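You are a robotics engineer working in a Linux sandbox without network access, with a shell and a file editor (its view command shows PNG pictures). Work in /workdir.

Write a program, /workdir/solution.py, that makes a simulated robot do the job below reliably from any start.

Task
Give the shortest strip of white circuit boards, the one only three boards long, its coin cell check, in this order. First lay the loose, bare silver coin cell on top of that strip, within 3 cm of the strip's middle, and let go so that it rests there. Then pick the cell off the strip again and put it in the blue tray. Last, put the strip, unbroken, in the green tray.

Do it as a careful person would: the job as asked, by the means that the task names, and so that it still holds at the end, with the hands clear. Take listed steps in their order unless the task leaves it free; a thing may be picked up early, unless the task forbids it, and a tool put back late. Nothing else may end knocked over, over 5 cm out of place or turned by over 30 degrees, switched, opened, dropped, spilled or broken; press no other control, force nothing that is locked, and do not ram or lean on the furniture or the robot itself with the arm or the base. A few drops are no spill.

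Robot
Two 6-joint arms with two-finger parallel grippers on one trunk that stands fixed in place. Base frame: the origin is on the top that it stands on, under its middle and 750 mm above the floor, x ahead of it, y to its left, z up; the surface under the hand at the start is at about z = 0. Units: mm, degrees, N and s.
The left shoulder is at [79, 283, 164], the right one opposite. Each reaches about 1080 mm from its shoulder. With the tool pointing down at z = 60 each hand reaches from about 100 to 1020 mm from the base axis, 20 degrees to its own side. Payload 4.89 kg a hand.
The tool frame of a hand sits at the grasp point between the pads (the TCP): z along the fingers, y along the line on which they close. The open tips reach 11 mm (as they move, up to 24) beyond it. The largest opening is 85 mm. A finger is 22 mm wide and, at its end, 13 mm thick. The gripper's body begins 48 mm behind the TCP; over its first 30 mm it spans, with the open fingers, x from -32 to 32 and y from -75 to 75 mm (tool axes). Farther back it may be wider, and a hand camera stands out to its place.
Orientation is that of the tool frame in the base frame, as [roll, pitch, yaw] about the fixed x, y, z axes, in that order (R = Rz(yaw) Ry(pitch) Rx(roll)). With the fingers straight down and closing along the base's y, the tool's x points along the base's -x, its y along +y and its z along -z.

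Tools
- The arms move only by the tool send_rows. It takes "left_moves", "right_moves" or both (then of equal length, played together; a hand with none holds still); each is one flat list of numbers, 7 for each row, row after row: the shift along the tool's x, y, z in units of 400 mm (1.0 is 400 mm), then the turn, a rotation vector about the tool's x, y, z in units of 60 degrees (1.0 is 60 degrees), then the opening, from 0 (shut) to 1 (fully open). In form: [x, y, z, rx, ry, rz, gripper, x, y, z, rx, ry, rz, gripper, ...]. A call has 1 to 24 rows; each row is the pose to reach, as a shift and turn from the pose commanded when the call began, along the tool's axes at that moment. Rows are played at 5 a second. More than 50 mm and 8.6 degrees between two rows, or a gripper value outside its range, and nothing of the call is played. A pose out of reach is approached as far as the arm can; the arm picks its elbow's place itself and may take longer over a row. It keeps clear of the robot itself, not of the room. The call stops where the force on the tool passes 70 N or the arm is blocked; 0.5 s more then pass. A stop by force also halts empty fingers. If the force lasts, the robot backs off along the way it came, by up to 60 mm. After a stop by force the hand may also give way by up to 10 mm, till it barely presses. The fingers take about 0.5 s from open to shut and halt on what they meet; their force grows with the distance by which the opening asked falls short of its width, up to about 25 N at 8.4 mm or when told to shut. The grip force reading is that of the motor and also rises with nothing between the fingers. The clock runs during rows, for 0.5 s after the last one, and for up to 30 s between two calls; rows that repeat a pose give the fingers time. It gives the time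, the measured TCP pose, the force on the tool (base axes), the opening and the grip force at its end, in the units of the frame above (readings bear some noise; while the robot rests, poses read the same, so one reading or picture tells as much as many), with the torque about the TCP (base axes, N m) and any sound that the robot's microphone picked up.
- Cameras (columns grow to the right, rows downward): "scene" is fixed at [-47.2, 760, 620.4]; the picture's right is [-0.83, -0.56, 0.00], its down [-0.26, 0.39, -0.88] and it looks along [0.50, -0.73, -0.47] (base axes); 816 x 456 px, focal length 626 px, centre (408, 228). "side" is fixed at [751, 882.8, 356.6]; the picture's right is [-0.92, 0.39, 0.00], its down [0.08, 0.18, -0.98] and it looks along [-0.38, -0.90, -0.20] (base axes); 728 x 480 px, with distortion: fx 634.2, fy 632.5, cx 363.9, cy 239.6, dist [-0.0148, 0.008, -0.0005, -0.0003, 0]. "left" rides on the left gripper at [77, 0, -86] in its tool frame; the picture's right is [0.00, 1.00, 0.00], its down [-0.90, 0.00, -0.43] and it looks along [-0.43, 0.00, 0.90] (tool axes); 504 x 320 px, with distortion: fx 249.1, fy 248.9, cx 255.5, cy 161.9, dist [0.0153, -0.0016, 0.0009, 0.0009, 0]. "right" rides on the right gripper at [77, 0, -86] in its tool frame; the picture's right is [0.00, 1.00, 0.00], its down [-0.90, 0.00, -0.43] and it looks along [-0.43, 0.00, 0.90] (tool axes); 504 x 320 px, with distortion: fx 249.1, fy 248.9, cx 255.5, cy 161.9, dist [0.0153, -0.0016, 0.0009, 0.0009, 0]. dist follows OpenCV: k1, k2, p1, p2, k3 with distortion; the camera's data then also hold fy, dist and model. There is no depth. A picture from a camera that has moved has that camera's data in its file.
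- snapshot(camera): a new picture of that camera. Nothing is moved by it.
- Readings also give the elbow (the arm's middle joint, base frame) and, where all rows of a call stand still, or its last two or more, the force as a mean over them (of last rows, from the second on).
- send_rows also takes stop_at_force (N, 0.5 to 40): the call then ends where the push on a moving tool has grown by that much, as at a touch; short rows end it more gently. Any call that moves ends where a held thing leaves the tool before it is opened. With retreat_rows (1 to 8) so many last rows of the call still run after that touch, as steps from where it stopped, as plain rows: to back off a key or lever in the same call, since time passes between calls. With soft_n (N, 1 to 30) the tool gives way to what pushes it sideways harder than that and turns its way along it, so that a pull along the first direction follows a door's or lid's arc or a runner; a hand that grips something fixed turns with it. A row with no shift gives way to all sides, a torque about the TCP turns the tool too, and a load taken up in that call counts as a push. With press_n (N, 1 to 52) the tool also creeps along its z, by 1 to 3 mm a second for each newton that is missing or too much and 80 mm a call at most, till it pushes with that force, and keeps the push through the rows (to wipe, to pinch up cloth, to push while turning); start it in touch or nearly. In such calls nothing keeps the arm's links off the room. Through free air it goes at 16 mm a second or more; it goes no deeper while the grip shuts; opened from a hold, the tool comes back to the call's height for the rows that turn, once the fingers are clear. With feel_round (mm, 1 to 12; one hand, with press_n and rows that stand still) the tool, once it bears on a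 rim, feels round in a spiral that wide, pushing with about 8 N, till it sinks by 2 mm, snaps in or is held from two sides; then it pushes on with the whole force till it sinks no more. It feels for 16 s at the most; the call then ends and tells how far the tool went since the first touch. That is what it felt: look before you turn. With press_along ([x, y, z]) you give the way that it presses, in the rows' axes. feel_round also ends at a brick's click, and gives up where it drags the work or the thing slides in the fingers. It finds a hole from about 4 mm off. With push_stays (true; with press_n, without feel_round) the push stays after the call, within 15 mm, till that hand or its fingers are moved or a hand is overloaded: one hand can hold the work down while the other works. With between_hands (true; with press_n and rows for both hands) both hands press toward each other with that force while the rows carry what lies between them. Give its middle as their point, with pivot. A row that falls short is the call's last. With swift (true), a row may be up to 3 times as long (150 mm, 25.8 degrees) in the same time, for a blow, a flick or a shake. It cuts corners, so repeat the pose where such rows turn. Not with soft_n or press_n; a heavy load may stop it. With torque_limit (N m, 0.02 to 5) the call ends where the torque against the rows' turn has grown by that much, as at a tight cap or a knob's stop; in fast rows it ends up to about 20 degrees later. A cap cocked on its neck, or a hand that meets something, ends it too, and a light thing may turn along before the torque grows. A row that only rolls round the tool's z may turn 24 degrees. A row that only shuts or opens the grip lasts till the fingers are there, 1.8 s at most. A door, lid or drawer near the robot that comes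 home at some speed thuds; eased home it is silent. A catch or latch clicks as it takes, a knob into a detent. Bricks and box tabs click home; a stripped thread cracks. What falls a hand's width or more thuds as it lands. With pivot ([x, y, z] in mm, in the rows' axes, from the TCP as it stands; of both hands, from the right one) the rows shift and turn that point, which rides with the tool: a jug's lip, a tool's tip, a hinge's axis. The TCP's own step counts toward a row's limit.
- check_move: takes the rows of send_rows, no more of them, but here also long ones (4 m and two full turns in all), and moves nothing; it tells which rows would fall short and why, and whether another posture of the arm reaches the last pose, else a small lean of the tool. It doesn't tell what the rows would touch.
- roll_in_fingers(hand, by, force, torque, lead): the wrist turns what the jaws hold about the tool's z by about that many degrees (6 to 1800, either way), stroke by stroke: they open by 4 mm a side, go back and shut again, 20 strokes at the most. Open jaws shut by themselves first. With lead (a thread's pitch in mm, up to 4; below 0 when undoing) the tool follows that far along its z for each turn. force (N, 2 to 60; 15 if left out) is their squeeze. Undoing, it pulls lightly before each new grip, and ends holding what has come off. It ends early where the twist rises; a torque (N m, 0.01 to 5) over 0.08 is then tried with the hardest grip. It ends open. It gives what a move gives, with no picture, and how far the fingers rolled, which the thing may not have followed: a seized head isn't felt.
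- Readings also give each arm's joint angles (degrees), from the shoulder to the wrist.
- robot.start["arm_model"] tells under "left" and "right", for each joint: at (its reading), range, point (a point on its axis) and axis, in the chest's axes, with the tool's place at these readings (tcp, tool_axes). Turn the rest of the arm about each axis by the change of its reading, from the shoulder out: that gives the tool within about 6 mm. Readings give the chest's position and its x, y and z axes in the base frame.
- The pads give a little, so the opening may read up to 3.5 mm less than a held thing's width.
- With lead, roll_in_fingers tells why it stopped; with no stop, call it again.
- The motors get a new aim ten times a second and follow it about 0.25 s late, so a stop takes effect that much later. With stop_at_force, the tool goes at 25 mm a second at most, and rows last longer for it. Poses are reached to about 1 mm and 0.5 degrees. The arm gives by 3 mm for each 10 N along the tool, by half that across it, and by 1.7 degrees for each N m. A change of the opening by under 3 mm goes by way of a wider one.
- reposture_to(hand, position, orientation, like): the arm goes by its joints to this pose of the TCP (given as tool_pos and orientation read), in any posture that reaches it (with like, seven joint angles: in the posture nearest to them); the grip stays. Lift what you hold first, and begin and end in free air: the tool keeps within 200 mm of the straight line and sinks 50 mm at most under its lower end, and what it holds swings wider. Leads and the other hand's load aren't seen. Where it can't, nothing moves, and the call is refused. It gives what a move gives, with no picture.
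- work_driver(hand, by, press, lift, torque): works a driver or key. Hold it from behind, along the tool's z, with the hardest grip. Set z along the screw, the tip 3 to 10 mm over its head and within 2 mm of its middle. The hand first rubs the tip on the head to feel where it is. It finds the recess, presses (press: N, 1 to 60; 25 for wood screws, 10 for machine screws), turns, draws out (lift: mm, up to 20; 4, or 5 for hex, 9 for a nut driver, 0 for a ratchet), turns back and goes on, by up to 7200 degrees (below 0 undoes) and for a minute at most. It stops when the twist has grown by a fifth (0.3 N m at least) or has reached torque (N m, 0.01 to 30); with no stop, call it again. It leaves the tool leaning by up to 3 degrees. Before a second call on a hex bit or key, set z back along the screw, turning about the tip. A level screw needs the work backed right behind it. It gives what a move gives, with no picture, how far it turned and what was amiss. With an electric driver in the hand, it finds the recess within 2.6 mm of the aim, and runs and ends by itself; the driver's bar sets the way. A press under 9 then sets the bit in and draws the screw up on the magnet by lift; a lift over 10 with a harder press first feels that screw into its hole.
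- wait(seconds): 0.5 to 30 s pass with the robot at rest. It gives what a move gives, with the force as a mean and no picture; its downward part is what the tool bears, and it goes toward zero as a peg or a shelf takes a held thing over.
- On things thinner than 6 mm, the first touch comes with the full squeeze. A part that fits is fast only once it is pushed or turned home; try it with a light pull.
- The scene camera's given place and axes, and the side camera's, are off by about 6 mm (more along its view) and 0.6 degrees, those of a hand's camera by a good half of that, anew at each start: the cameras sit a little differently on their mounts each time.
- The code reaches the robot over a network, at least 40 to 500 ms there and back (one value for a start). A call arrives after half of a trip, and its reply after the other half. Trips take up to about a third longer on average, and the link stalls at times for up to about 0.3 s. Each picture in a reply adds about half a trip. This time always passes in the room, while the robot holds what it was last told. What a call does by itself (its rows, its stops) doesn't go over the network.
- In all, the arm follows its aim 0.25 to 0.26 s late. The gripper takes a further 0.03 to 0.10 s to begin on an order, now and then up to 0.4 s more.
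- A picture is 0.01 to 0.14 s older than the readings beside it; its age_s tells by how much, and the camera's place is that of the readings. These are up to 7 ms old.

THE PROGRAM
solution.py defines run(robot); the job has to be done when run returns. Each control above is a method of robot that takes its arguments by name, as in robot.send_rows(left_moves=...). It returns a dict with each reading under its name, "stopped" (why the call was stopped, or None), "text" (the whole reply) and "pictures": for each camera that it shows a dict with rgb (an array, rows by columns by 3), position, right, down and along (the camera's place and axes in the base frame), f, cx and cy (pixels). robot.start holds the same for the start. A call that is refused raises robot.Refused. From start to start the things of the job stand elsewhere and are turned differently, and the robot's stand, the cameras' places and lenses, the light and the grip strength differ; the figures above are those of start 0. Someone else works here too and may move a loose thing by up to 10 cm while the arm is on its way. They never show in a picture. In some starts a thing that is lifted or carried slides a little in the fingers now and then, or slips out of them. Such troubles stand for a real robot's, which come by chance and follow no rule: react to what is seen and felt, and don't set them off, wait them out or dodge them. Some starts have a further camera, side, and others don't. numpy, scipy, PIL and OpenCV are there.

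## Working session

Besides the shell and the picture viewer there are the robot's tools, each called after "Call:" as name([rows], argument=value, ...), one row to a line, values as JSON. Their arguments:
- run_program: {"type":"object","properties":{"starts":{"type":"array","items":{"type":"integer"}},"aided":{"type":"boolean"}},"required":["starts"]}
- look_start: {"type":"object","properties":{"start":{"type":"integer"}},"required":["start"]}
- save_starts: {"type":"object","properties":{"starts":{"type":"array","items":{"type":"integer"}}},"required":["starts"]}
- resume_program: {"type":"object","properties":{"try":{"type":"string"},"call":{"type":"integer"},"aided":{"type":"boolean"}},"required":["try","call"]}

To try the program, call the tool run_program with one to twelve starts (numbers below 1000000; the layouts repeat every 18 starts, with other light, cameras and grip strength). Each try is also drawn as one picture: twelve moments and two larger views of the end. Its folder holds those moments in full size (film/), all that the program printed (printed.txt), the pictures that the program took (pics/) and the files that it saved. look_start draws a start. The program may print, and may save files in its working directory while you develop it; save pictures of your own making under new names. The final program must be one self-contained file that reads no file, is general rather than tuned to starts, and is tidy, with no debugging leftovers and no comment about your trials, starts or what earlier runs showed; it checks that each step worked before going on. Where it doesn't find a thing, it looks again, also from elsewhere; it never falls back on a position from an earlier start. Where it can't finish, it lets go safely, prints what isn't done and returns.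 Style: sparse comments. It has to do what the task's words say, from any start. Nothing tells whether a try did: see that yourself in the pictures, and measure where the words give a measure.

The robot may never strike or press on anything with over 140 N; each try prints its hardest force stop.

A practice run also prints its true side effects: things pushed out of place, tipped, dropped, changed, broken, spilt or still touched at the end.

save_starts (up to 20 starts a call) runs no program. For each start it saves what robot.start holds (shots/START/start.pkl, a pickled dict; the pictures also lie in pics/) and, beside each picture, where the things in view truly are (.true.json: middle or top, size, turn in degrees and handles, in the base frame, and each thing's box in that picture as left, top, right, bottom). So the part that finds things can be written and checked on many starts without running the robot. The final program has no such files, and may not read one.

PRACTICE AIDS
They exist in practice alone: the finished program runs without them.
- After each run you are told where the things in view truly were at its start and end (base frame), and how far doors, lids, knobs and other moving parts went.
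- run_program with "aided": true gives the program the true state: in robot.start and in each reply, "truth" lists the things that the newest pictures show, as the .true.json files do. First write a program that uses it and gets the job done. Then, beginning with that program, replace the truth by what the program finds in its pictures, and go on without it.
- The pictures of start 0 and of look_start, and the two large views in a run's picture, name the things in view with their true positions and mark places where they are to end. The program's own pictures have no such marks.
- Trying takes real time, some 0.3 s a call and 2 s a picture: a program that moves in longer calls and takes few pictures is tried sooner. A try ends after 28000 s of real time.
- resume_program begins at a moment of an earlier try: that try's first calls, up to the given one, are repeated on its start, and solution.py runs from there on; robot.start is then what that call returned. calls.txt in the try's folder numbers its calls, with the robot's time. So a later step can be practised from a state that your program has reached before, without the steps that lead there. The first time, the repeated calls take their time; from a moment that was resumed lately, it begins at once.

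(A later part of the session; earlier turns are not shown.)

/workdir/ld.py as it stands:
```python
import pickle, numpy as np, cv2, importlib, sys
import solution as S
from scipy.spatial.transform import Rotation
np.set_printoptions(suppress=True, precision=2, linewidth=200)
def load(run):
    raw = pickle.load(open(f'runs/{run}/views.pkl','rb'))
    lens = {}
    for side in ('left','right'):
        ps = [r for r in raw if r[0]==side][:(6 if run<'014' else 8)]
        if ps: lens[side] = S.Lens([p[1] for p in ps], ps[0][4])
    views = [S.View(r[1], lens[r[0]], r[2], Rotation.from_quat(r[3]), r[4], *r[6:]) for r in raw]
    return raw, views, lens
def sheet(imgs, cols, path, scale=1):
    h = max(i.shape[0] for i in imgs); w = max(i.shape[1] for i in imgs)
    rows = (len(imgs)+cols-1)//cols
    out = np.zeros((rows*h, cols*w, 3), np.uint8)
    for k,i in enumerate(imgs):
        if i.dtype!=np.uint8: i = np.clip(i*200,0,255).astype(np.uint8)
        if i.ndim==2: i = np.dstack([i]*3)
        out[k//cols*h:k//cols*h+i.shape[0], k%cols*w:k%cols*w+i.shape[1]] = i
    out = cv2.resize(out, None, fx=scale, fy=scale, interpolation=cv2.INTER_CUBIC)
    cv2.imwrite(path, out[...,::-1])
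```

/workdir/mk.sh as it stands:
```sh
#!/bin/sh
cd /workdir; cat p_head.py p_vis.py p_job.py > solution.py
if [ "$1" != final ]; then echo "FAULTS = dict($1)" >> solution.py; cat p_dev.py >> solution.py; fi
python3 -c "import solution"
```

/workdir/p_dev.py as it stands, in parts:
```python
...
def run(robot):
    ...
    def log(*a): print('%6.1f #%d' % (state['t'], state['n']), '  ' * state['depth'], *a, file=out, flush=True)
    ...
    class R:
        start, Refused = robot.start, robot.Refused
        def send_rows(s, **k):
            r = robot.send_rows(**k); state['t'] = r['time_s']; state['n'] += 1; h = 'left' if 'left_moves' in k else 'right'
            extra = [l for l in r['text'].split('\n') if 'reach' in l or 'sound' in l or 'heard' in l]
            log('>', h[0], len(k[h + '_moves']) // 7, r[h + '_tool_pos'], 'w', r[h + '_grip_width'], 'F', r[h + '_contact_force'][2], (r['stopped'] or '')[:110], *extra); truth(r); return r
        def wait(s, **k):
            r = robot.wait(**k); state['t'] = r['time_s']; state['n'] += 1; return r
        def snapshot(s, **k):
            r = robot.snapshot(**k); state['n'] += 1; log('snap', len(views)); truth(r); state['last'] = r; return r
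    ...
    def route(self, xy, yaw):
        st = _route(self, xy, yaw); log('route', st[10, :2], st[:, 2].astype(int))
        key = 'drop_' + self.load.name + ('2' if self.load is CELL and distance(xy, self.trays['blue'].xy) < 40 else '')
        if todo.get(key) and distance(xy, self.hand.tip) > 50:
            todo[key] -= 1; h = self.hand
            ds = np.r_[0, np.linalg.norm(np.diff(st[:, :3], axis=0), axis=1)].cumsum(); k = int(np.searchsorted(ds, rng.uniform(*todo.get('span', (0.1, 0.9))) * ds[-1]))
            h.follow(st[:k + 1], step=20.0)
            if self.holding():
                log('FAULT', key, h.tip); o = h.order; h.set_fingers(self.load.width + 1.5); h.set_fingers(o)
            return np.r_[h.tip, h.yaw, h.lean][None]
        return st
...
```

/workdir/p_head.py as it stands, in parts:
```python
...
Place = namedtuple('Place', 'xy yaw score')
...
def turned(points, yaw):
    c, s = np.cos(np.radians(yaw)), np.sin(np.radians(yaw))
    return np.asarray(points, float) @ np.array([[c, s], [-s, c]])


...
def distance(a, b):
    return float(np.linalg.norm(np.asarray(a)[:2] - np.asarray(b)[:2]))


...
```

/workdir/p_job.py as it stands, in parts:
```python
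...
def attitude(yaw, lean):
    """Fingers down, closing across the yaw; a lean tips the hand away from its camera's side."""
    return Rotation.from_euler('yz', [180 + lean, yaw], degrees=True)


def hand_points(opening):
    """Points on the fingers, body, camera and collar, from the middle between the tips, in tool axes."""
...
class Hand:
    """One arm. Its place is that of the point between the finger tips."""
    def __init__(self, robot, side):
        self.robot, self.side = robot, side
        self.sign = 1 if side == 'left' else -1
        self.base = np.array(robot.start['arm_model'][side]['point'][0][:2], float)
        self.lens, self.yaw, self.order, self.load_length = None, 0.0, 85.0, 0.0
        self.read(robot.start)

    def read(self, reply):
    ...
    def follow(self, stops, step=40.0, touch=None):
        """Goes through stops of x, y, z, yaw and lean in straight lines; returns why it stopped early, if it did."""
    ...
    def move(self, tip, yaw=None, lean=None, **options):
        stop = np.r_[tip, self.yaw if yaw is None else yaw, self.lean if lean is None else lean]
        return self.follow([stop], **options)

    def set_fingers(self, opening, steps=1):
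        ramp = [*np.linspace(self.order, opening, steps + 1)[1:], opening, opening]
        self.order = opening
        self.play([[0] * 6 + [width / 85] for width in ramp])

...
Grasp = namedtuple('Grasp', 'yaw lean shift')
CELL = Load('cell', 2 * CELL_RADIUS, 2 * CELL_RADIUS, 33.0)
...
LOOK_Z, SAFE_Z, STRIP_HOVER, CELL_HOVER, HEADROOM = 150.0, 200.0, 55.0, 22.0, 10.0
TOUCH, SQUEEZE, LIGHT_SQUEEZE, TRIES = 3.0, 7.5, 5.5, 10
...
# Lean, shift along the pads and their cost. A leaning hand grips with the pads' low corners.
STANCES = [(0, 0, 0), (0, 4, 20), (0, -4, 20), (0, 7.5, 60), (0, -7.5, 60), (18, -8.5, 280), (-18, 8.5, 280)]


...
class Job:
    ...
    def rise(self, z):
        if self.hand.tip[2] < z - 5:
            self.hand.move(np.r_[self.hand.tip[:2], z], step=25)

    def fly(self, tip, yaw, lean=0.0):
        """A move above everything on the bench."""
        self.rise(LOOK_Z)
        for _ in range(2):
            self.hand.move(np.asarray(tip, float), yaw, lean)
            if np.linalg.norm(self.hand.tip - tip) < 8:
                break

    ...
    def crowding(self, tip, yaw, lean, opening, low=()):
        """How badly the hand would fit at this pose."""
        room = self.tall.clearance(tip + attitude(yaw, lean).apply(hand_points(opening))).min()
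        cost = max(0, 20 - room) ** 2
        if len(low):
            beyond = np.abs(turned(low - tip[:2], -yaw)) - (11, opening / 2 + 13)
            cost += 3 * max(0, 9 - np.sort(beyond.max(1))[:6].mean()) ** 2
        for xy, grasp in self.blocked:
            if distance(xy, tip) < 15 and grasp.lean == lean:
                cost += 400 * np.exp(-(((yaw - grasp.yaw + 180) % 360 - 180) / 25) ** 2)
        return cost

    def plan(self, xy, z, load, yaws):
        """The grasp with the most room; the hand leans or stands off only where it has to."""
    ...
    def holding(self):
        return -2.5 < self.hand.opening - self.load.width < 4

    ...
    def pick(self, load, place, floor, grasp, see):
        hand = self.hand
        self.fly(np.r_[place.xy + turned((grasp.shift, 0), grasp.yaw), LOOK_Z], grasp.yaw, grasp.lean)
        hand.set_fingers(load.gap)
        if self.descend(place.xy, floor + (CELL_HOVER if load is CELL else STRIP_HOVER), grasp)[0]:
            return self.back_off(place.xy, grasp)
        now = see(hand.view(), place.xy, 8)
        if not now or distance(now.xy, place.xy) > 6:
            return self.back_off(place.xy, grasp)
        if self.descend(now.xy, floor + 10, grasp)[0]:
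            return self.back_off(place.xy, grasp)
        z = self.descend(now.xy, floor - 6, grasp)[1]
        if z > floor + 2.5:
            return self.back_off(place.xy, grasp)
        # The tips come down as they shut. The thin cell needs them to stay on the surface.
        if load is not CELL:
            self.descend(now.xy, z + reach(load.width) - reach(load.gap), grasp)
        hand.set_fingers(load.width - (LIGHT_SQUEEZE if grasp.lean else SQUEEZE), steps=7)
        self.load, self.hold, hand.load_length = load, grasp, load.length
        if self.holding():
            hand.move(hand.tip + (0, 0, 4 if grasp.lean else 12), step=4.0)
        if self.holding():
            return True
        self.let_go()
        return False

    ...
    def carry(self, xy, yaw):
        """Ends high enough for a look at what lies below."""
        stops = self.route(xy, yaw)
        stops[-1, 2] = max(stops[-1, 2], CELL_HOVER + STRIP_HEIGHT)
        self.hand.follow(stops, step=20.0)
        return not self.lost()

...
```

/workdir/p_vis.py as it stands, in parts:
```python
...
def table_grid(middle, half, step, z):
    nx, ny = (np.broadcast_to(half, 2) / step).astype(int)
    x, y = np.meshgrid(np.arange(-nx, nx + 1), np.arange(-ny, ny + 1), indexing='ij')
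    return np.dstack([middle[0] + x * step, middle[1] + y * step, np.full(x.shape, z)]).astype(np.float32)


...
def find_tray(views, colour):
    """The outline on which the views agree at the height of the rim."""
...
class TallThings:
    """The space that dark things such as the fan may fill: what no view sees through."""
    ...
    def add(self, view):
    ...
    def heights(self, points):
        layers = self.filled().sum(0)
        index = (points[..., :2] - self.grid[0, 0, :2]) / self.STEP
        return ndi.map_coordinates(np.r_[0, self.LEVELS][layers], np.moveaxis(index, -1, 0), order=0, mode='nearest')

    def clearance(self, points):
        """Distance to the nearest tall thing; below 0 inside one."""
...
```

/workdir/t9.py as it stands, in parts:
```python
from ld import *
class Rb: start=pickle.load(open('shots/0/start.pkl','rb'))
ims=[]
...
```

View /workdir/runs/017_start54/film.png

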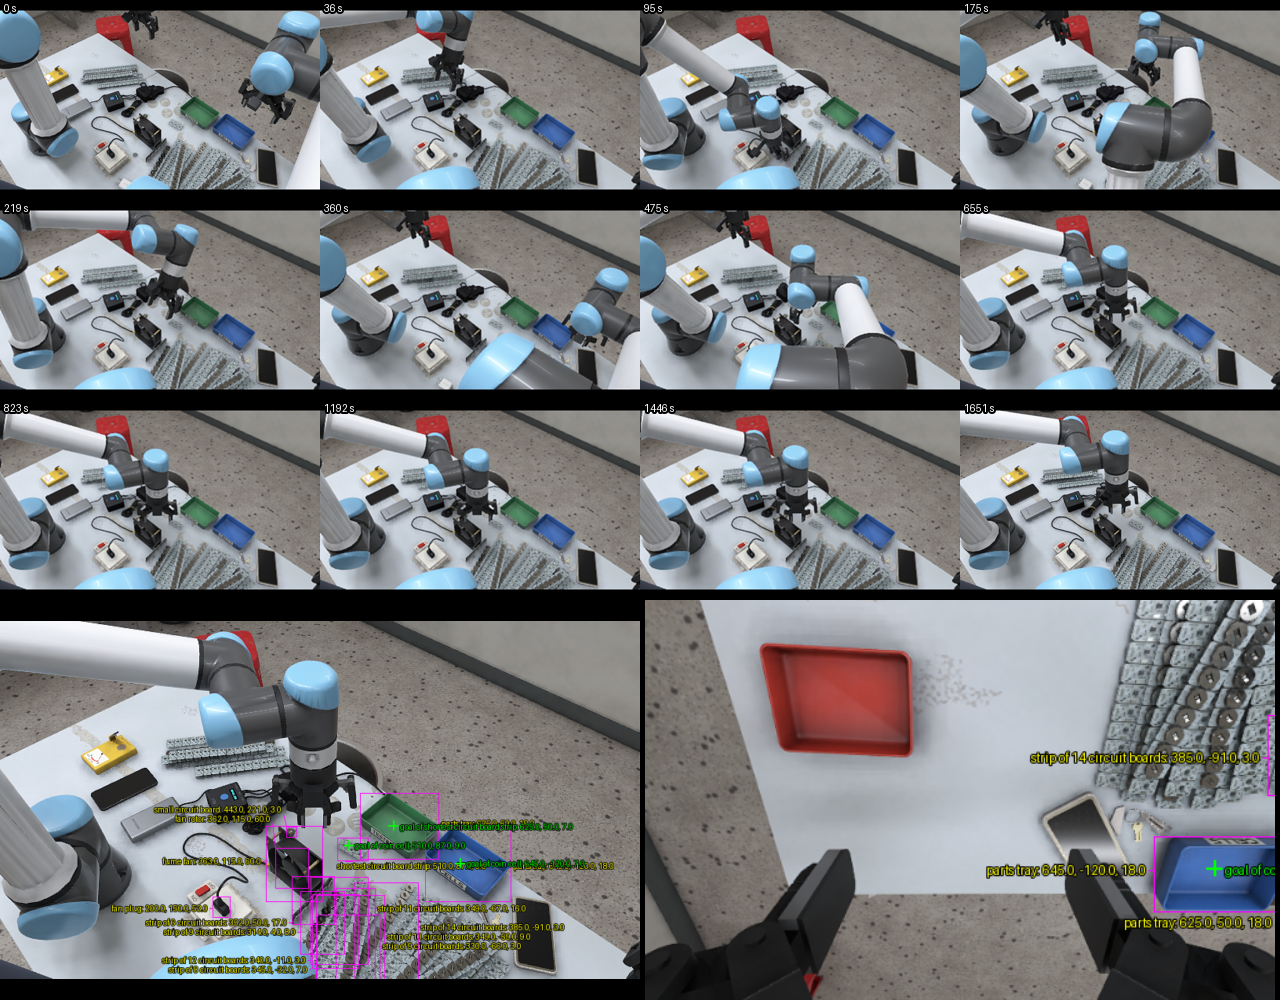

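```bash
cd /workdir && grep -E 'plan|back_off|descend|see_cell.*P\(|stopped' runs/017_start54/trace.txt | sed -n 8,60p | cut -c1-170; cat > t25.py <<'E'
from ld import *
raw,views,lens=load('017_start54')
idx=[i for i,r in enumerate(raw) if S.distance(r[2],(405,98))<45 and i>19][:8]
print(idx,[raw[i][2].round() for i in idx])
sheet([raw[i][1]['rgb'] for i in idx],3,'v/a.png',1)
T=S.TallThings()
for v in views[:22]: T.add(v)
g=S.table_grid((380,100),120,4.0,0)
h=T.heights(g)
for row in range(15,50): print(int(g[row,0,0]),''.join('.' if x==0 else '%x'%(int(x)//10) for x in h[row]))
E
python3 t25.py
```

```text
 107.0 #49        > l 21 [406.6, 88.7, 165.9] w 12.5 F -0.3 stopped in row 7 (left hand): the held thing left the tool; the commanded pose is now the measured one heard: 
 120.4 #55      see_cell (. [406.5  88.7] 110) => P(404.0,99.9 y0 s0.41)
 281.3 #120    plan ([404.   99.9] 0.0 cell ..) => (2439.3 G(40,0,4))
 290.1 #123        > r 24 [407.5, 102.6, 142.2] w 33.3 F 0.2 stopped in row 6 (right hand): the force on the tool changed by as much as was asked; the commanded pose now 
 290.1 #123      descend ([404.   99.9] 22.0 G(40,0,4)) => (True 119.0)
 290.1 #123      back_off ([404.   99.9] G(40,0,4))
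 291.4 #124      back_off  => False
 343.6 #134      see_cell (. [402.5  96.2] 110) => P(402.5,97.5 y0 s0.32)
 445.2 #182      see_cell (. [402.5  96.2] 30) => P(404.5,99.2 y0 s0.43)
 447.4 #184      see_cell (. [402.5  96.2] 30) => P(404.5,99.2 y0 s0.47)
 475.9 #196    plan ([404.5  99.2] 0.0 cell ..) => (2485.8 G(10,18,-8))
 484.4 #199        > r 24 [400.5, 99.1, 139.6] w 32.8 F 0.9 stopped in row 6 (right hand): the force on the tool changed by as much as was asked; the commanded pose now l
 484.4 #199      descend ([404.5  99.2] 22.0 G(10,18,-8)) => (True 114.1)
 484.4 #199      back_off ([404.5  99.2] G(10,18,-8))
 485.6 #200      back_off  => False
 491.7 #204      see_cell (. [404.5  99.2] 110) => P(402.0,98.0 y0 s0.43)
 629.9 #263    plan ([402.  98.] 0.0 cell ..) => (1876.2 G(-170,0,-8))
 640.3 #266      descend ([402.  98.] 22.0 G(-170,0,-8)) => (False 21.6)
 640.3 #267      see_cell (. [402.  98.] 8) => P(404.0,98.5 y0 s0.48)
 641.8 #268        > l 7 [409.9, 99.0, 42.5] w 32.7 F 0.7 stopped in row 3 (left hand): the force on the tool changed by as much as was asked; the commanded pose now li
 641.8 #268      descend ([404.   98.5] 10.0 G(-170,0,-8)) => (True 19.3)
 641.8 #268      back_off ([402.  98.] G(-170,0,-8))
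 643.9 #269      back_off  => False
 682.7 #277      see_cell (. [402.5  96.2] 30) => P(404.5,98.8 y0 s0.53)
 682.7 #277    plan ([404.5  98.8] 0.0 cell ..) => (2034.4 G(10,0,8))
 697.2 #281      descend ([404.5  98.8] 22.0 G(10,0,8)) => (False 22.5)
 697.2 #282      back_off ([404.5  98.8] G(10,0,8))
 699.5 #283      back_off  => False
 706.6 #287      see_cell (. [404.5  98.8] 110) => P(404.5,98.8 y0 s0.37)
 734.6 #291      see_cell (. [402.5  96.2] 30) => P(405.0,99.8 y0 s0.43)
 736.5 #293      see_cell (. [402.5  96.2] 30) => P(404.5,99.8 y0 s0.40)
 822.6 #334      see_cell (. [402.5  96.2] 110) => P(403.8,98.8 y0 s0.32)
 853.7 #348    plan ([405.   99.8] 0.0 cell ..) => (2404.7 G(190,-18,8))
 868.0 #352        > r 24 [400.5, 98.9, 139.7] w 32.9 F 1.2 stopped in row 6 (right hand): the force on the tool changed by as much as was asked; the commanded pose now l
 868.0 #352      descend ([405.   99.8] 22.0 G(190,-18,8)) => (True 114.2)
 868.0 #352      back_off ([405.   99.8] G(190,-18,8))
 869.2 #353      back_off  => False
1191.7 #497      see_cell (. [403.8  97.5] 30) => P(404.8,99.5 y0 s0.34)
1193.7 #499      see_cell (. [403.8  97.5] 30) => P(404.8,99.0 y0 s0.50)
1218.0 #510    plan ([404.8  99. ] 0.0 cell ..) => (2908.3 G(10,18,-8))
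1226.3 #513        > r 24 [399.6, 98.4, 139.9] w 32.9 F 1.1 stopped in row 6 (right hand): the force on the tool changed by as much as was asked; the commanded pose now l
1226.3 #513      descend ([404.8  99. ] 22.0 G(10,18,-8)) => (True 114.4)
1226.3 #513      back_off ([404.8  99. ] G(10,18,-8))
1227.5 #514      back_off  => False
1273.3 #524      see_cell (. [403.8  97.5] 30) => P(402.8,98.0 y0 s0.41)
1299.3 #535      see_cell (. [ 561.2 -252.5] 30) => P(559.8,-252.5 y0 s0.33)
1372.4 #571      see_cell (. [402.5  96.2] 30) => P(404.5,99.2 y0 s0.48)
1374.5 #573      see_cell (. [402.5  96.2] 30) => P(404.0,98.8 y0 s0.36)
1387.3 #579    plan ([404.5  99.2] 0.0 cell ..) => (2271.1 G(-160,0,-8))
1398.5 #583      descend ([404.5  99.2] 22.0 G(-160,0,-8)) => (False 22.0)
1398.5 #584      see_cell (. [404.5  99.2] 8) => P(403.5,97.8 y0 s0.51)
1400.1 #585        > l 8 [411.2, 101.1, 42.9] w 33.5 F -0.6 stopped in row 3 (left hand): the force on the tool changed by as much as was asked; the commanded pose now li
1400.1 #585      descend ([403.5  97.8] 10.0 G(-160,0,-8)) => (True 19.7)
[20, 21, 43, 44, 45, 50, 52, 53] [array([392.,  74., 173.]), array([393.,  74., 173.]), array([386.,  69., 228.]), array([389.,  84., 162.]), array([388.,  82., 160.]), array([404.,  80., 161.]), array([404.,  80., 174.]), array([385., 100., 173.])]
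320 ...............2332..........................................
324 ..............23332..........................................
328 ..............33333..........................................
332 ..............665333.........................................
336 ..............6666665...........2.........2..................
340 .............37666976665...266566666677aabbbabbcb62......2...
344 ............3579abbcccddddddddccc888adddcdddddccaa7766622....
348 ..........335789abbddddddddddddddcdddddddddddccbaa876632.....
352 .......535557789abbddddddddddddddddddddddddddcbbaa98643......
356 .....76557777789abbddddddddddddddddddddddddddcbbaa9984.......
360 .....7777777789abbbddddddddddddddddddddddddddcbbaaa99........
364 .....777777789abbbdddddddddddddddddddddddddddcbbaaaa.........
368 ....28777888aabbbdddddddddddddddddddddddddccccbbbaa..........
372 ....a8888aaddbdddddddddddddddddddddddddddccccccbbba..........
376 ....aaaaacddddddddddddddddccccdddcccddddcccccbbbbb...........
380 ....aaaaaddddddcbbddccccbbbbbbbbbaaaabbbbbccbbbb.............
384 ....2aaaadddcbbbabbbbbbbba999999998877788887bb2..............
388 ....2aaaaddcba79aaaabba9977766666666555555554................
392 ....278aadc77457779aa977766663544333332222...................
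396 ....2488ad...3444579876666333222.22..........................
400 ...222..........3457666663222................................
404 ..2..............34545562222.................................
408 ..................23344......................................
412 ...................2.........................................
416 .............................................................
420 .............................................................
424 .............................................................
428 .............................................................
432 .............................................................
436 .............................................................
440 .............................................................
444 .............................................................
448 .............................................................
452 .............................................................
456 .............................................................
```

View /workdir/v/a.png

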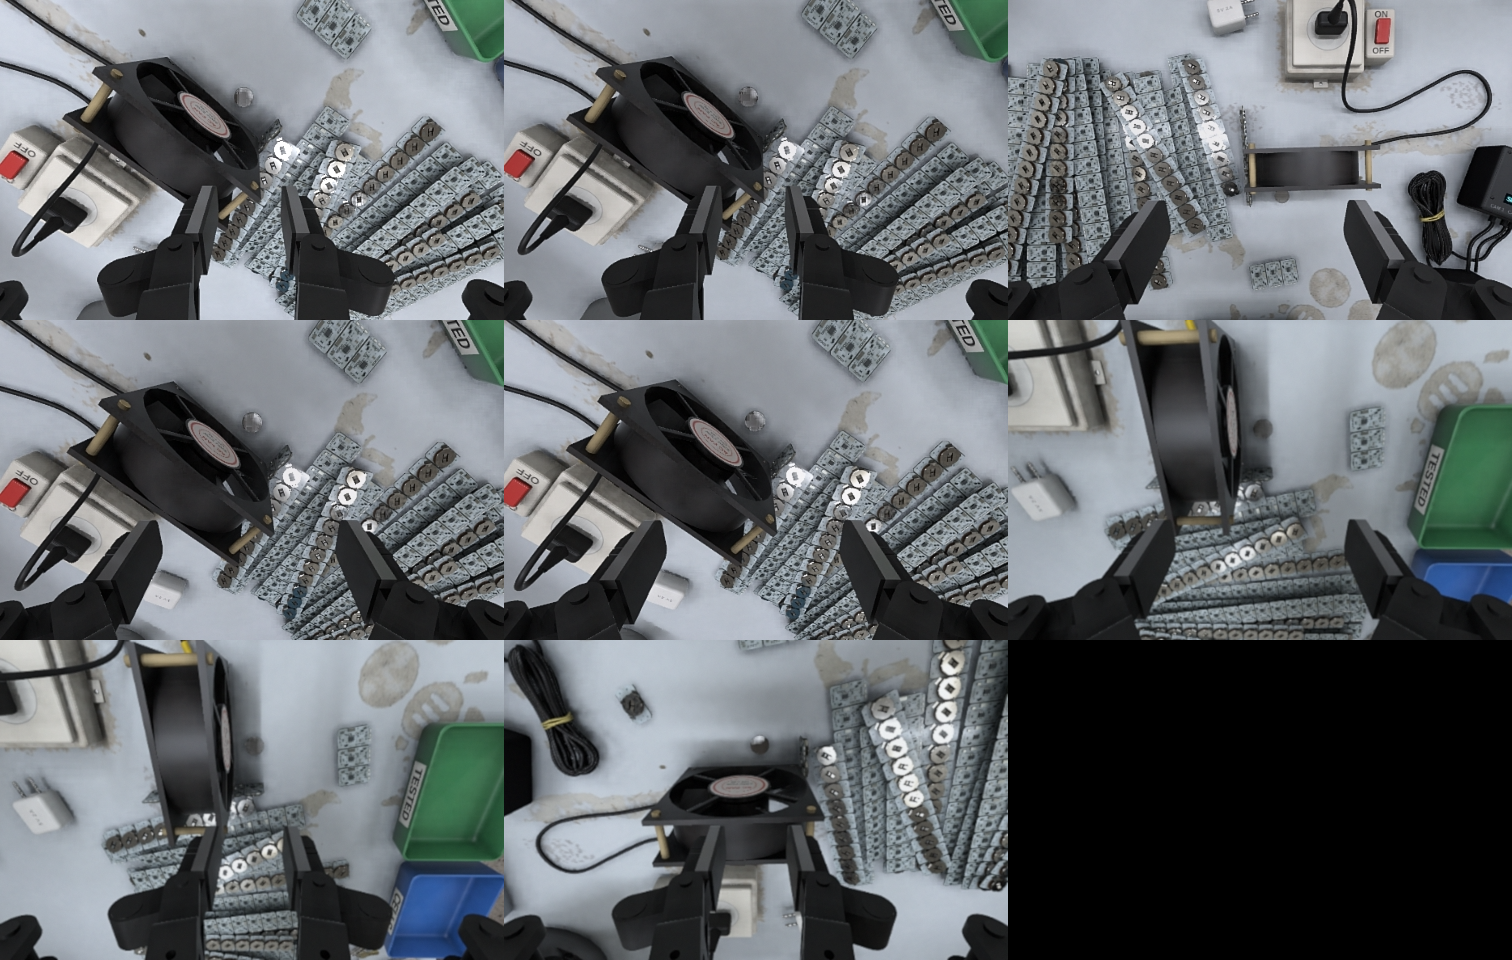

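```bash
cd /workdir && python3 - <<'E'
import json,glob
for f in sorted(glob.glob('shots/0/*.true.json')+glob.glob('shots/0/pics/*.true.json')):
    d=json.load(open(f)); L=d if isinstance(d,list) else d.get('things',d)
    for t in L:
        if any(k in t['name'] for k in ('fan','socket','rig','recorder','bundled','strip of 6')): print({k:v for k,v in t.items() if k not in('box',)})
    break
E
cat > t26.py <<'E'
from ld import *
import itertools
def job(run,n,looks):
    raw,views,lens=load(run)
    J=S.Job.__new__(S.Job); J.tall=S.TallThings(); J.trays={}; J.blocked=[]; J.looks=[]; J.load=None
    H=S.Hand.__new__(S.Hand); H.base=np.array([79,283.]); H.sign=1; J.hand=H
    for v in views[:n]: J.tall.add(v)
    for c in ('blue','green'): J.trays[c]=S.find_tray(views[:16],c)
    t=raw[looks][5]; s=t['shortest circuit board strip']; J.strip=S.Place(np.array(s[0][:2]),s[1],1)
    xy=np.array(t['coin cell'][0][:2]); J.looks=[(xy,views[looks])]
    return J,xy
def true_room(J,xy,g,gap=33):
    fan=J.strip.xy+(363-510,115-87)
    tip=np.r_[xy+S.turned((g.shift,0),g.yaw),11*abs(np.sin(np.radians(g.lean)))]
    P=tip+S.attitude(g.yaw,g.lean).apply(S.hand_points(gap))
    q=np.abs(np.c_[S.turned(P[:,:2]-fan,-92),P[:,2]-60])-(66,21,60)
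    return (np.linalg.norm(np.maximum(q,0),axis=1)+np.minimum(q.max(1),0)).min()
if __name__=='__main__':
  for run,n,l in (('017_start54',22,20),('017_start54',54,50),('017_start55',18,17),('017_start39',18,17),('017_start40',18,17),('017_start49',18,17)):
    J,xy=job(run,n,l)
    c,g=J.plan(xy,0,S.CELL,J.strip.yaw+np.arange(0,360,10))
    bestt=max((true_room(J,xy,S.Grasp(y,a,b)),y,a,b) for y in range(0,360,10) for a,b,_ in S.STANCES)
    print(run,n,xy,round(c),g,'true',round(true_room(J,xy,g),1),'best',bestt)
E
python3 t26.py
```

```text
{'name': 'camera rig', 'centre': [564.0, 327.0, 22.0], 'size': [132.0, 129.0, 44.0], 'yaw': 90.0, 'tilt': 0, 'foot_top_z': [0.0, 44.0]}
017_start54 22 [405.  98.] 1674 Grasp(yaw=np.float64(-161.0), lean=0, shift=-7.5) true -14.2 best (np.float64(-0.05800202576239144), 180, -18, 8.5)
017_start54 54 [405.  98.] 2441 Grasp(yaw=np.float64(29.0), lean=0, shift=4) true -20.2 best (np.float64(-0.05800202576239144), 180, -18, 8.5)
017_start55 18 [466.  83.] 390 Grasp(yaw=np.float64(-131.0), lean=-18, shift=8.5) true 5.1 best (np.float64(9.70702435631092), 200, -18, 8.5)
017_start39 18 [487. 202.] 220 Grasp(yaw=np.float64(-151.0), lean=0, shift=-7.5) true 9.0 best (np.float64(29.155362938965283), 190, -18, 8.5)
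017_start40 18 [585. 310.] 200 Grasp(yaw=np.float64(79.0), lean=0, shift=-4) true 145.2 best (np.float64(180.42025277120365), 180, -18, 8.5)
017_start49 18 [608. 285.] 265 Grasp(yaw=np.float64(119.0), lean=0, shift=0) true 173.7 best (np.float64(207.57399535243556), 200, -18, 8.5)
```

```bash
cd /workdir && python3 - <<'E'
import json,glob
seen={}
for f in sorted(glob.glob('shots/0/**/*.true.json',recursive=True)+glob.glob('shots/*/**/*.true.json',recursive=True)):
    d=json.load(open(f)); L=d if isinstance(d,list) else d.get('things',d)
    for t in L:
        if any(k in t['name'] for k in ('fume','socket','plug','rig','record','bundled','strip of 6','cord','charger')) and t['name'] not in seen:
            seen[t['name']]=1; print(f.split('/')[1],{k:v for k,v in t.items() if k not in('box',)})
E
```

```text
0 {'name': 'camera rig', 'centre': [564.0, 327.0, 22.0], 'size': [132.0, 129.0, 44.0], 'yaw': 90.0, 'tilt': 0, 'foot_top_z': [0.0, 44.0]}
1 {'name': 'bundled lead', 'centre': [481.0, 194.0, 11.0], 'size': [66.0, 122.0, 22.0], 'yaw': 90.0, 'tilt': 0, 'foot_top_z': [0.0, 22.0]}
15 {'name': 'record button', 'centre': [435.0, 383.0, 42.0], 'handles': [[435.0, 383.0, 45.0]], 'moves': 'slides', 'axis': [0.0, 0.0, -1.0], 'now': -0.0, 'shut_open': [0.0, 2.0]}
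15 {'name': 'camera lead plug', 'centre': [739.0, 120.0, 3.0], 'size': [27.0, 11.0, 6.0], 'yaw': 90.0, 'tilt': 0, 'foot_top_z': [0.0, 6.0]}
15 {'name': 'recorder box', 'centre': [439.0, 382.0, 21.0], 'size': [82.0, 82.0, 42.0], 'yaw': 70.0, 'tilt': 0, 'foot_top_z': [0.0, 42.0]}
```

```bash
cd /workdir && python3 - <<'E'
import re
s=open('p_job.py').read()
s=s.replace("""        room = self.tall.clearance(tip + attitude(yaw, lean).apply(hand_points(opening))).min()
        cost = max(0, 20 - room) ** 2
""","""        room = self.tall.clearance(tip + attitude(yaw, lean).apply(hand_points(opening)))
        cost = np.mean(np.maximum(20 - np.sort(room)[:NN], 0) ** 2)*KK
""")
s=s.replace("(18, -8.5, 280), (-18, 8.5, 280)]","(18, -8.5, 280), (-18, 8.5, 280),\n           (30, -8, 450), (-30, 8, 450)]\nNN,KK=1,1")
open('v/p_job_try.py','w').write(s)
E
cat p_head.py p_vis.py v/p_job_try.py > solution.py
cat > t27.py <<'E'
from t26 import *
Js=[(run,n,*job(run,n,l)) for run,n,l in (('017_start54',22,20),('017_start54',54,50),('017_start55',18,17),('017_start39',18,17),('017_start40',18,17),('017_start49',18,17))]
print(len(S.hand_points(33)))
for NN,KK in ((1,1),(10,1.3),(30,2),(60,3),(100,4)):
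  S.NN,S.KK=NN,KK; print(NN,KK)
  for run,n,J,xy in Js:
    c,g=J.plan(xy,0,S.CELL,J.strip.yaw+np.arange(0,360,10))
    print('  ',run,n,xy,round(c),tuple(np.round(g)),'true',round(true_room(J,xy,g),1))
E
python3 t27.py | sed 's/np.float64//g'
```

```text
554
1 1
   017_start54 22 [405.  98.] 1674 ((-161.0), (0.0), (-8.0)) true -14.2
   017_start54 54 [405.  98.] 2441 ((29.0), (0.0), (4.0)) true -20.2
   017_start55 18 [466.  83.] 390 ((-131.0), (-18.0), (8.0)) true 5.1
   017_start39 18 [487. 202.] 220 ((-151.0), (0.0), (-8.0)) true 9.0
   017_start40 18 [585. 310.] 200 ((79.0), (0.0), (-4.0)) true 145.2
   017_start49 18 [608. 285.] 265 ((119.0), (0.0), (0.0)) true 173.7
10 1.3
   017_start54 22 [405.  98.] 1890 ((-171.0), (0.0), (-4.0)) true -13.8
   017_start54 54 [405.  98.] 2558 ((19.0), (30.0), (-8.0)) true -5.0
   017_start55 18 [466.  83.] 324 ((-131.0), (-18.0), (8.0)) true 5.1
   017_start39 18 [487. 202.] 173 ((-151.0), (0.0), (-8.0)) true 9.0
   017_start40 18 [585. 310.] 193 ((79.0), (0.0), (-4.0)) true 145.2
   017_start49 18 [608. 285.] 193 ((109.0), (0.0), (-4.0)) true 175.6
30 2
   017_start54 22 [405.  98.] 2166 ((9.0), (30.0), (-8.0)) true -0.6
   017_start54 54 [405.  98.] 2457 ((9.0), (30.0), (-8.0)) true -0.6
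   017_start55 18 [466.  83.] 309 ((-131.0), (-18.0), (8.0)) true 5.1
   017_start39 18 [487. 202.] 129 ((-151.0), (0.0), (-8.0)) true 9.0
   017_start40 18 [585. 310.] 168 ((69.0), (0.0), (0.0)) true 148.0
   017_start49 18 [608. 285.] 126 ((99.0), (0.0), (-4.0)) true 175.9
60 3
   017_start54 22 [405.  98.] 1964 ((-171.0), (-30.0), (8.0)) true -0.6
   017_start54 54 [405.  98.] 2267 ((-171.0), (-30.0), (8.0)) true -0.6
   017_start55 18 [466.  83.] 304 ((-131.0), (-18.0), (8.0)) true 5.1
   017_start39 18 [487. 202.] 113 ((-151.0), (0.0), (-8.0)) true 9.0
   017_start40 18 [585. 310.] 161 ((69.0), (0.0), (0.0)) true 148.0
   017_start49 18 [608. 285.] 103 ((109.0), (0.0), (0.0)) true 175.4
100 4
   017_start54 22 [405.  98.] 1762 ((-171.0), (-30.0), (8.0)) true -0.6
   017_start54 54 [405.  98.] 2057 ((-171.0), (-30.0), (8.0)) true -0.6
   017_start55 18 [466.  83.] 281 ((-131.0), (0.0), (-8.0)) true -9.6
   017_start39 18 [487. 202.] 100 ((-151.0), (0.0), (-4.0)) true 5.9
   017_start40 18 [585. 310.] 156 ((69.0), (0.0), (0.0)) true 148.0
   017_start49 18 [608. 285.] 83 ((109.0), (0.0), (0.0)) true 175.4
```

```bash
cd /workdir && sed -i 's|cost = np.mean(np.maximum(20 - np.sort(room)\[:NN\], 0) \*\* 2)\*KK|cost = np.clip(20 - room.min(), 0, NN) ** 2 + KK*np.maximum(-room, 0).sum()|' v/p_job_try.py && cat p_head.py p_vis.py v/p_job_try.py > solution.py && sed -i 's/for NN,KK in .*/for NN,KK in ((20,1),(20,3),(99,3),(99,10)):/' t27.py && python3 t27.py | sed 's/np.float64//g'
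```

```text
554
20 1
   017_start54 22 [405.  98.] 1133 ((-171.0), (0.0), (-8.0)) true -13.8
   017_start54 54 [405.  98.] 1722 ((19.0), (30.0), (-8.0)) true -5.0
   017_start55 18 [466.  83.] 390 ((-131.0), (-18.0), (8.0)) true 5.1
   017_start39 18 [487. 202.] 220 ((-151.0), (0.0), (-8.0)) true 9.0
   017_start40 18 [585. 310.] 200 ((79.0), (0.0), (-4.0)) true 145.2
   017_start49 18 [608. 285.] 265 ((119.0), (0.0), (0.0)) true 173.7
20 3
   017_start54 22 [405.  98.] 1802 ((9.0), (30.0), (-8.0)) true -0.6
   017_start54 54 [405.  98.] 2063 ((19.0), (30.0), (-8.0)) true -5.0
   017_start55 18 [466.  83.] 390 ((-131.0), (-18.0), (8.0)) true 5.1
   017_start39 18 [487. 202.] 220 ((-151.0), (0.0), (-8.0)) true 9.0
   017_start40 18 [585. 310.] 200 ((79.0), (0.0), (-4.0)) true 145.2
   017_start49 18 [608. 285.] 265 ((119.0), (0.0), (0.0)) true 173.7
99 3
   017_start54 22 [405.  98.] 2889 ((9.0), (30.0), (-8.0)) true -0.6
   017_start54 54 [405.  98.] 3171 ((9.0), (30.0), (-8.0)) true -0.6
   017_start55 18 [466.  83.] 390 ((-131.0), (-18.0), (8.0)) true 5.1
   017_start39 18 [487. 202.] 220 ((-151.0), (0.0), (-8.0)) true 9.0
   017_start40 18 [585. 310.] 200 ((79.0), (0.0), (-4.0)) true 145.2
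   017_start49 18 [608. 285.] 265 ((119.0), (0.0), (0.0)) true 173.7
99 10
   017_start54 22 [405.  98.] 3968 ((9.0), (30.0), (-8.0)) true -0.6
   017_start54 54 [405.  98.] 4339 ((9.0), (30.0), (-8.0)) true -0.6
   017_start55 18 [466.  83.] 390 ((-131.0), (-18.0), (8.0)) true 5.1
   017_start39 18 [487. 202.] 220 ((-151.0), (0.0), (-8.0)) true 9.0
   017_start40 18 [585. 310.] 200 ((79.0), (0.0), (-4.0)) true 145.2
   017_start49 18 [608. 285.] 265 ((119.0), (0.0), (0.0)) true 173.7
```

```bash
cd /workdir && python3 - <<'E'
import pickle
d=pickle.load(open('shots/0/start.pkl','rb')); am={s:{'point':[list(map(float,d['arm_model'][s]['point'][0]))]} for s in('left','right')}; print(am)
s=open('p_job.py').read()
def rep(a,b):
    global s
    assert s.count(a)==1,a
    s=s.replace(a,b)
rep("""        room = self.tall.clearance(tip + attitude(yaw, lean).apply(hand_points(opening))).min()
        cost = max(0, 20 - room) ** 2
""","""        room = self.tall.clearance(tip + attitude(yaw, lean).apply(hand_points(opening)))
        cost = max(0, 20 - room.min()) ** 2 - 4 * room[room < 0].sum()
""")
rep("cost += 400 * np.exp(","cost += (400 + cost) * np.exp(")
rep("STANCES = [(0, 0, 0), (0, 4, 20), (0, -4, 20), (0, 7.5, 60), (0, -7.5, 60), (18, -8.5, 280), (-18, 8.5, 280)]",
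"""STANCES = [(0, 0, 0), (0, 4, 20), (0, -4, 20), (0, 7.5, 60), (0, -7.5, 60),
           (18, -8.5, 280), (-18, 8.5, 280), (30, -8, 450), (-30, 8, 450)]""")
rep("""        if self.hand.tip[2] < z - 5:
            self.hand.move(np.r_[self.hand.tip[:2], z], step=25)
""","""        \"\"\"Backs up along the fingers.\"\"\"
        tip, along = self.hand.tip, self.hand.turn.apply([0, 0, 1])
        if tip[2] < z - 5:
            self.hand.move(tip + along * (z - tip[2]) / along[2], step=25)
""")
rep("""        self.fly(np.r_[place.xy + turned((grasp.shift, 0), grasp.yaw), LOOK_Z], grasp.yaw, grasp.lean)
""","""        aside = grasp.shift + LOOK_Z * np.tan(np.radians(grasp.lean))
        self.fly(np.r_[place.xy + turned((aside, 0), grasp.yaw), LOOK_Z], grasp.yaw, grasp.lean)
""")
rep("""        self.hand.follow(stops, step=20.0)
        return""","""        if self.hand.follow(stops, step=15.0, touch=TOUCH + 1) and self.holding():
            self.fly(np.r_[xy, LOOK_Z], yaw, self.hold.lean)
        return""")
open('p_job.py','w').write(s)
s=open('p_dev.py').read()
rep("start, Refused = robot.start, robot.Refused","start, Refused = {'arm_model': %r, **robot.start}, robot.Refused"%am)
open('p_dev.py','w').write(s)
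E
./mk.sh; sed -n 48,56p runs/017_start54/calls.txt | cut -c1-150
```

```text
{'left': {'point': [[60.0, 420.0, 0.0]]}, 'right': {'point': [[60.0, -420.0, 0.0]]}}
48 105.2 s send_rows
49 107.0 s send_rows
50 108.9 s send_rows
51 110.5 s send_rows
52 114.4 s send_rows
53 114.5 s snapshot
54 120.4 s send_rows
55 120.5 s snapshot
56 122.5 s send_rows
```

Call:
resume_program(try="017_start54", call=51, aided=true)

```text
start 54: the program ran to its end; ended at 358 s after 109 calls; force stops 0; side effects: none; picture: runs/018_start54/film.png
truly, at the start (base frame, mm): coin cell middle [279.0, 102.0, 2.0], turned 171.0 degrees; shortest circuit board strip middle [510.0, 87.0, 3.0], turned 9.0 degrees; parts tray middle [645.0, -120.0, 18.0], turned 90.0 degrees; parts tray middle [625.0, 50.0, 18.0], turned 90.0 degrees; camera rig middle [564.0, 327.0, 22.0], turned 90.0 degrees; camera lead middle [466.0, 365.0, 12.0]; camera lead middle [464.0, 353.0, 11.0]; camera lead middle [495.0, 296.0, 3.0]; clipper lever middle [575.0, -215.0, 7.0], turned to -0.0 degrees (shut 0.0, open 35.0); camera lead middle [473.0, 369.0, 3.0]; nail clipper middle [574.0, -216.0, 3.0], turned to 0.0 degrees (shut -100.0, open 100.0); key bunch middle [562.0, -249.0, 2.0], turned 90.0 degrees; record button middle [385.0, 383.0, 42.0], slid to -0.0 (shut 0.0, open 2.0); door key middle [585.0, -238.0, 1.0], turned to 0.0 degrees (shut -100.0, open 100.0); plastic pry pick middle [569.0, -271.0, 2.0], turned 90.0 degrees; strip of 12 circuit boards middle [505.0, 462.0, 3.0], turned -123.0 degrees
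truly, at the end (base frame, mm): coin cell middle [643.0, -120.0, 6.0], turned 22.0 degrees; shortest circuit board strip middle [624.0, 49.0, 7.0], turned 0.0 degrees; parts tray middle [645.0, -120.0, 18.0], turned 90.0 degrees; parts tray middle [625.0, 50.0, 18.0], turned 90.0 degrees; clipper lever middle [575.0, -215.0, 7.0], turned to -0.0 degrees (shut 0.0, open 35.0); nail clipper middle [574.0, -216.0, 3.0], turned to 0.0 degrees (shut -100.0, open 100.0); door key middle [585.0, -238.0, 1.0], turned to 0.0 degrees (shut -100.0, open 100.0); key bunch middle [562.0, -249.0, 2.0], turned 90.0 degrees; parts tray middle [410.0, -610.0, 18.0], turned 87.0 degrees; plastic pry pick middle [569.0, -271.0, 2.0], turned 90.0 degrees; mobile phone middle [609.0, -304.0, 5.0], turned 122.0 degrees; strip of 14 circuit boards middle [372.0, -286.0, 3.0], turned -93.0 degrees; camera lead plug middle [689.0, 120.0, 3.0], turned 90.0 degrees; strip of 13 circuit boards middle [385.0, -257.0, 9.0], turned 88.0 degrees; strip of 13 circuit boards middle [387.0, -246.0, 15.0], turned -94.0 degrees; strip of 14 circuit boards middle [393.0, -250.0, 3.0], turned -92.0 degrees
truly, parts that move: clipper lever turns from 0 (shut) to 35 (open) degrees: -0 at the start, -0 to -0 on the way, -0 at the end; nail clipper turns from -100 (shut) to 100 (open) degrees: 0 at the start, 0 to 0 on the way, 0 at the end; record button slides from 0 (shut) to 2 (open) mm: -0 at the start, -0 to -0 on the way, -0 at the end; door key turns from -100 (shut) to 100 (open) degrees: 0 at the start, 0 to 0 on the way, 0 at the end; fan rotor turns from 0 (shut) to 360 (open) degrees: 0 at the start, 0 to 0 on the way, 0 at the end; socket switch turns from -11 (shut) to 11 (open) degrees: -11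 at the start, -11 to -11 on the way, -11 at the end
Done: the cell was laid on the strip and is in the blue tray; the strip is in the green tray.
```

```bash
cd /workdir; sed -n '/cell_onto_strip/,$p' runs/018_start54/trace.txt | grep -v snap | cut -c1-150 | head -70
```

```text
 157.1 #35  cell_onto_strip ()
 157.1 #35    locate_strip ()
 166.2 #36      > l 6 [530.4, 86.2, 161.4] w 85.2 F -0.5 
 166.2 #37      see_strip (. [510.  86.] 110) => P(508.0,86.0 y10 s0.66)
 166.2 #37    locate_cell ()
 193.0 #38      > l 2 [500.7, 78.8, 160.9] w 85.2 F 0.6 
 193.0 #39      see_cell (. [480.   78.8] 110) => P(480.0,80.0 y0 s0.57)
 193.0 #39    plan ([480.  80.] 0.0 cell ..) => (78.0 G(-170,0,8))
 193.0 #39    pick (cell P(480.0,80.0 y0 s0.57) 0.0 G(-170,0,8) .)
 200.1 #40      > l 24 [472.3, 78.6, 160.1] w 85.2 F -0.1 
 201.7 #41      > l 3 [472.4, 78.6, 160.0] w 32.6 F 0.6 
 207.1 #42        > l 24 [472.1, 78.4, 45.9] w 32.6 F -0.2 
 207.1 #42      descend ([480.  80.] 22.0 G(-170,0,8)) => (False 22.6)
 207.1 #43      see_cell (. [480.  80.] 8) => P(481.0,80.0 y0 s0.29)
 209.6 #44        > l 8 [473.9, 79.6, 32.8] w 32.6 F 0.2 
 209.6 #44      descend ([481.  80.] 10.0 G(-170,0,8)) => (False 9.5)
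 211.6 #45        > l 9 [474.2, 79.3, 23.4] w 32.6 F 1.1 stopped in row 7 (left hand): the force on the tool changed by as much as was asked; the comm
 211.6 #45      descend ([481.  80.] -6.0 G(-170,0,8)) => (True 0.1)
 214.3 #46      > l 9 [474.2, 79.4, 24.1] w 19.5 F 2.2 
 215.9 #47      > l 5 [474.0, 79.4, 35.1] w 19.5 F -0.4 
 215.9 #47      TRUTH coin cel [481.0, 81.0, 13.0] 33.0 0
 215.9 #47    pick  => True
 215.9 #47    lay_on_strip ()
 215.9 #47      put_yaw ([508.  86.] 6.0 [ 10. 190.]) => -170.0
 215.9 #47      carry ([483.4  81.7] -170.0)
 215.9 #47        route [478.7  80.5] [16 16 16 16 16 16 16 16 16 16 16 16 16 16 16 16 16 16 16 16 16]
 221.8 #48        > l 22 [483.0, 81.6, 51.7] w 19.5 F 1.1 
 221.8 #48        TRUTH coin cel [490.0, 83.0, 29.0] 33.0 0
 221.8 #48      carry  => True
 221.8 #49      see_strip (. [508.  86.] 12) => P(511.0,87.0 y10 s0.52)
 221.8 #49      put ([508.  86.] 6.0 -170.0)
 225.8 #50        > l 3 [500.6, 84.9, 51.8] w 19.5 F 0.1 
 225.8 #50        TRUTH coin cel [508.0, 86.0, 29.0] 33.0 0
 227.8 #51          > l 7 [500.8, 84.8, 39.8] w 19.5 F 0.4 
 227.8 #51          TRUTH coin cel [508.0, 86.0, 17.0] 33.0 0
 227.8 #51        descend ([508.  86.] 16.0 G(-170,0,8)) => (False 15.7)
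 229.9 #52          > l 9 [500.8, 84.2, 30.3] w 19.5 F 0.8 stopped in row 7 (left hand): the force on the tool changed by as much as was asked; the co
 229.9 #52          TRUTH coin cel [508.0, 86.0, 8.0] 33.0 0
 229.9 #52        descend ([508.  86.] 0.0 G(-170,0,8)) => (True 6.2)
 231.9 #53        > l 5 [500.8, 84.2, 30.3] w 32.7 F -0.2 
 233.3 #54        > l 4 [500.5, 84.3, 44.9] w 32.7 F -0.1 
 235.3 #55        > l 7 [500.7, 83.0, 172.3] w 32.7 F -1.2 
 235.3 #55      put  => True
 235.3 #55    lay_on_strip  => True
 235.3 #55    locate_strip ()
 240.8 #56      > l 24 [528.0, 87.7, 174.6] w 32.7 F -0.2 
 240.8 #57      see_strip (. [508.  86.] 110) => P(508.0,86.0 y10 s0.72)
 240.8 #57    locate_cell ()
 243.1 #58      > l 2 [528.3, 85.1, 172.9] w 32.7 F 0.6 
 243.1 #59      see_cell (. [508.  86.] 110) => P(507.5,84.5 y0 s0.81)
 243.1 #59  cell_into_tray ()
 243.1 #59    plan ([507.5  84.5] 6.0 cell [ 10. 190.]) => (5.7 G(-170,0,0))
 243.1 #59    pick (cell P(507.5,84.5 y0 s0.81) 6.0 G(-170,0,0) .)
 249.5 #60      > l 24 [507.3, 84.9, 173.4] w 32.7 F -0.3 
 250.7 #61      > l 3 [507.3, 84.9, 173.4] w 32.7 F -0.5 
 256.2 #62        > l 24 [507.3, 84.6, 61.2] w 32.7 F -0.2 
 257.6 #63        > l 4 [507.4, 84.7, 50.8] w 32.7 F 0.2 
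 257.6 #63      descend ([507.5  84.5] 28.0 G(-170,0,0)) => (False 27.6)
 257.6 #64      see_cell (. [507.5  84.5] 8) => P(508.0,86.0 y0 s0.92)
 259.9 #65        > l 7 [507.9, 85.6, 39.6] w 32.7 F -0.7 
 259.9 #65      descend ([508.  86.] 16.0 G(-170,0,0)) => (False 16.4)
 261.9 #66        > l 10 [508.3, 86.5, 29.6] w 32.7 F 0.8 stopped in row 7 (left hand): the force on the tool changed by as much as was asked; the com
 261.9 #66        TRUTH shortest [510.0, 88.0, 3.0] 9.0 180
 261.9 #66      descend ([508.  86.] 0.0 G(-170,0,0)) => (True 6.4)
 264.9 #67      > l 9 [508.3, 86.2, 30.2] w 19.6 F 4.0 
 264.9 #67      TRUTH coin cel [508.0, 86.0, 8.0] 32.0 0
 264.9 #67      TRUTH shortest [510.0, 90.0, 3.0] 9.0 180
 266.6 #68      > l 5 [508.0, 86.3, 41.6] w 19.6 F 0.5 
 266.6 #68      TRUTH coin cel [508.0, 86.0, 19.0] 32.0 0
 266.6 #68    pick  => True
```

```bash
cd /workdir && grep -n 'TRUTH coin' runs/018_start54/trace.txt | head -4; head -8 runs/018_start54/trace.txt | cut -c1-150; sed -n 46,54p runs/018_start54/calls.txt
```

```text
4: 115.0 #1      TRUTH coin cel [482.0, 81.0, 2.0] 33.0 0
64: 215.9 #47      TRUTH coin cel [481.0, 81.0, 13.0] 33.0 0
71: 221.8 #48        TRUTH coin cel [490.0, 83.0, 29.0] 33.0 0
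77: 225.8 #50        TRUTH coin cel [508.0, 86.0, 29.0] 33.0 0
   0.0 #0  survey ()
   0.0 #0    use (.)
 115.0 #1      > l 5 [482.8, 82.0, 173.6] w 85.2 F -0.5 
 115.0 #1      TRUTH coin cel [482.0, 81.0, 2.0] 33.0 0
 115.0 #1      TRUTH shortest [510.0, 87.0, 3.0] 9.0 180
 120.5 #2      > l 24 [441.3, 480.4, 288.9] w 85.2 F 0.0 
 122.8 #3    > r 8 [610.1, -290.4, 230.0] w 85.0 F 0.4 
 122.8 #4    snap 0
46 97.0 s send_rows
47 98.7 s send_rows
48 104.9 s send_rows
49 109.7 s send_rows
50 111.7 s send_rows
51 113.4 s send_rows
52 115.0 s send_rows
53 120.5 s send_rows
54 122.8 s send_rows
```

```bash
cd /workdir && python3 - <<'E'
s=open('p_dev.py').read()
a="        if todo.get(key) and distance(xy, self.hand.tip) > 50:"
s=s.replace(a,"""        if todo.get('drop_fan') and self.load is CELL:
            todo['drop_fan'] -= 1; h = self.hand; at = self.strip.xy + (-rng.uniform(92, 108), rng.uniform(10, 70))
            self.fly(np.r_[at + (60, 0), 150], -180, 0); h.move(np.r_[at + (60, 0), 60], -180, -30); h.move(np.r_[at, 22], step=5, touch=3)
            log('FAULT fan', h.tip); o = h.order; h.set_fingers(26); h.set_fingers(o)
            return np.r_[h.tip, h.yaw, h.lean][None]
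"""+a)
open('p_dev.py','w').write(s)
E
./mk.sh "drop_fan=1"
```

```text
(no output)
```

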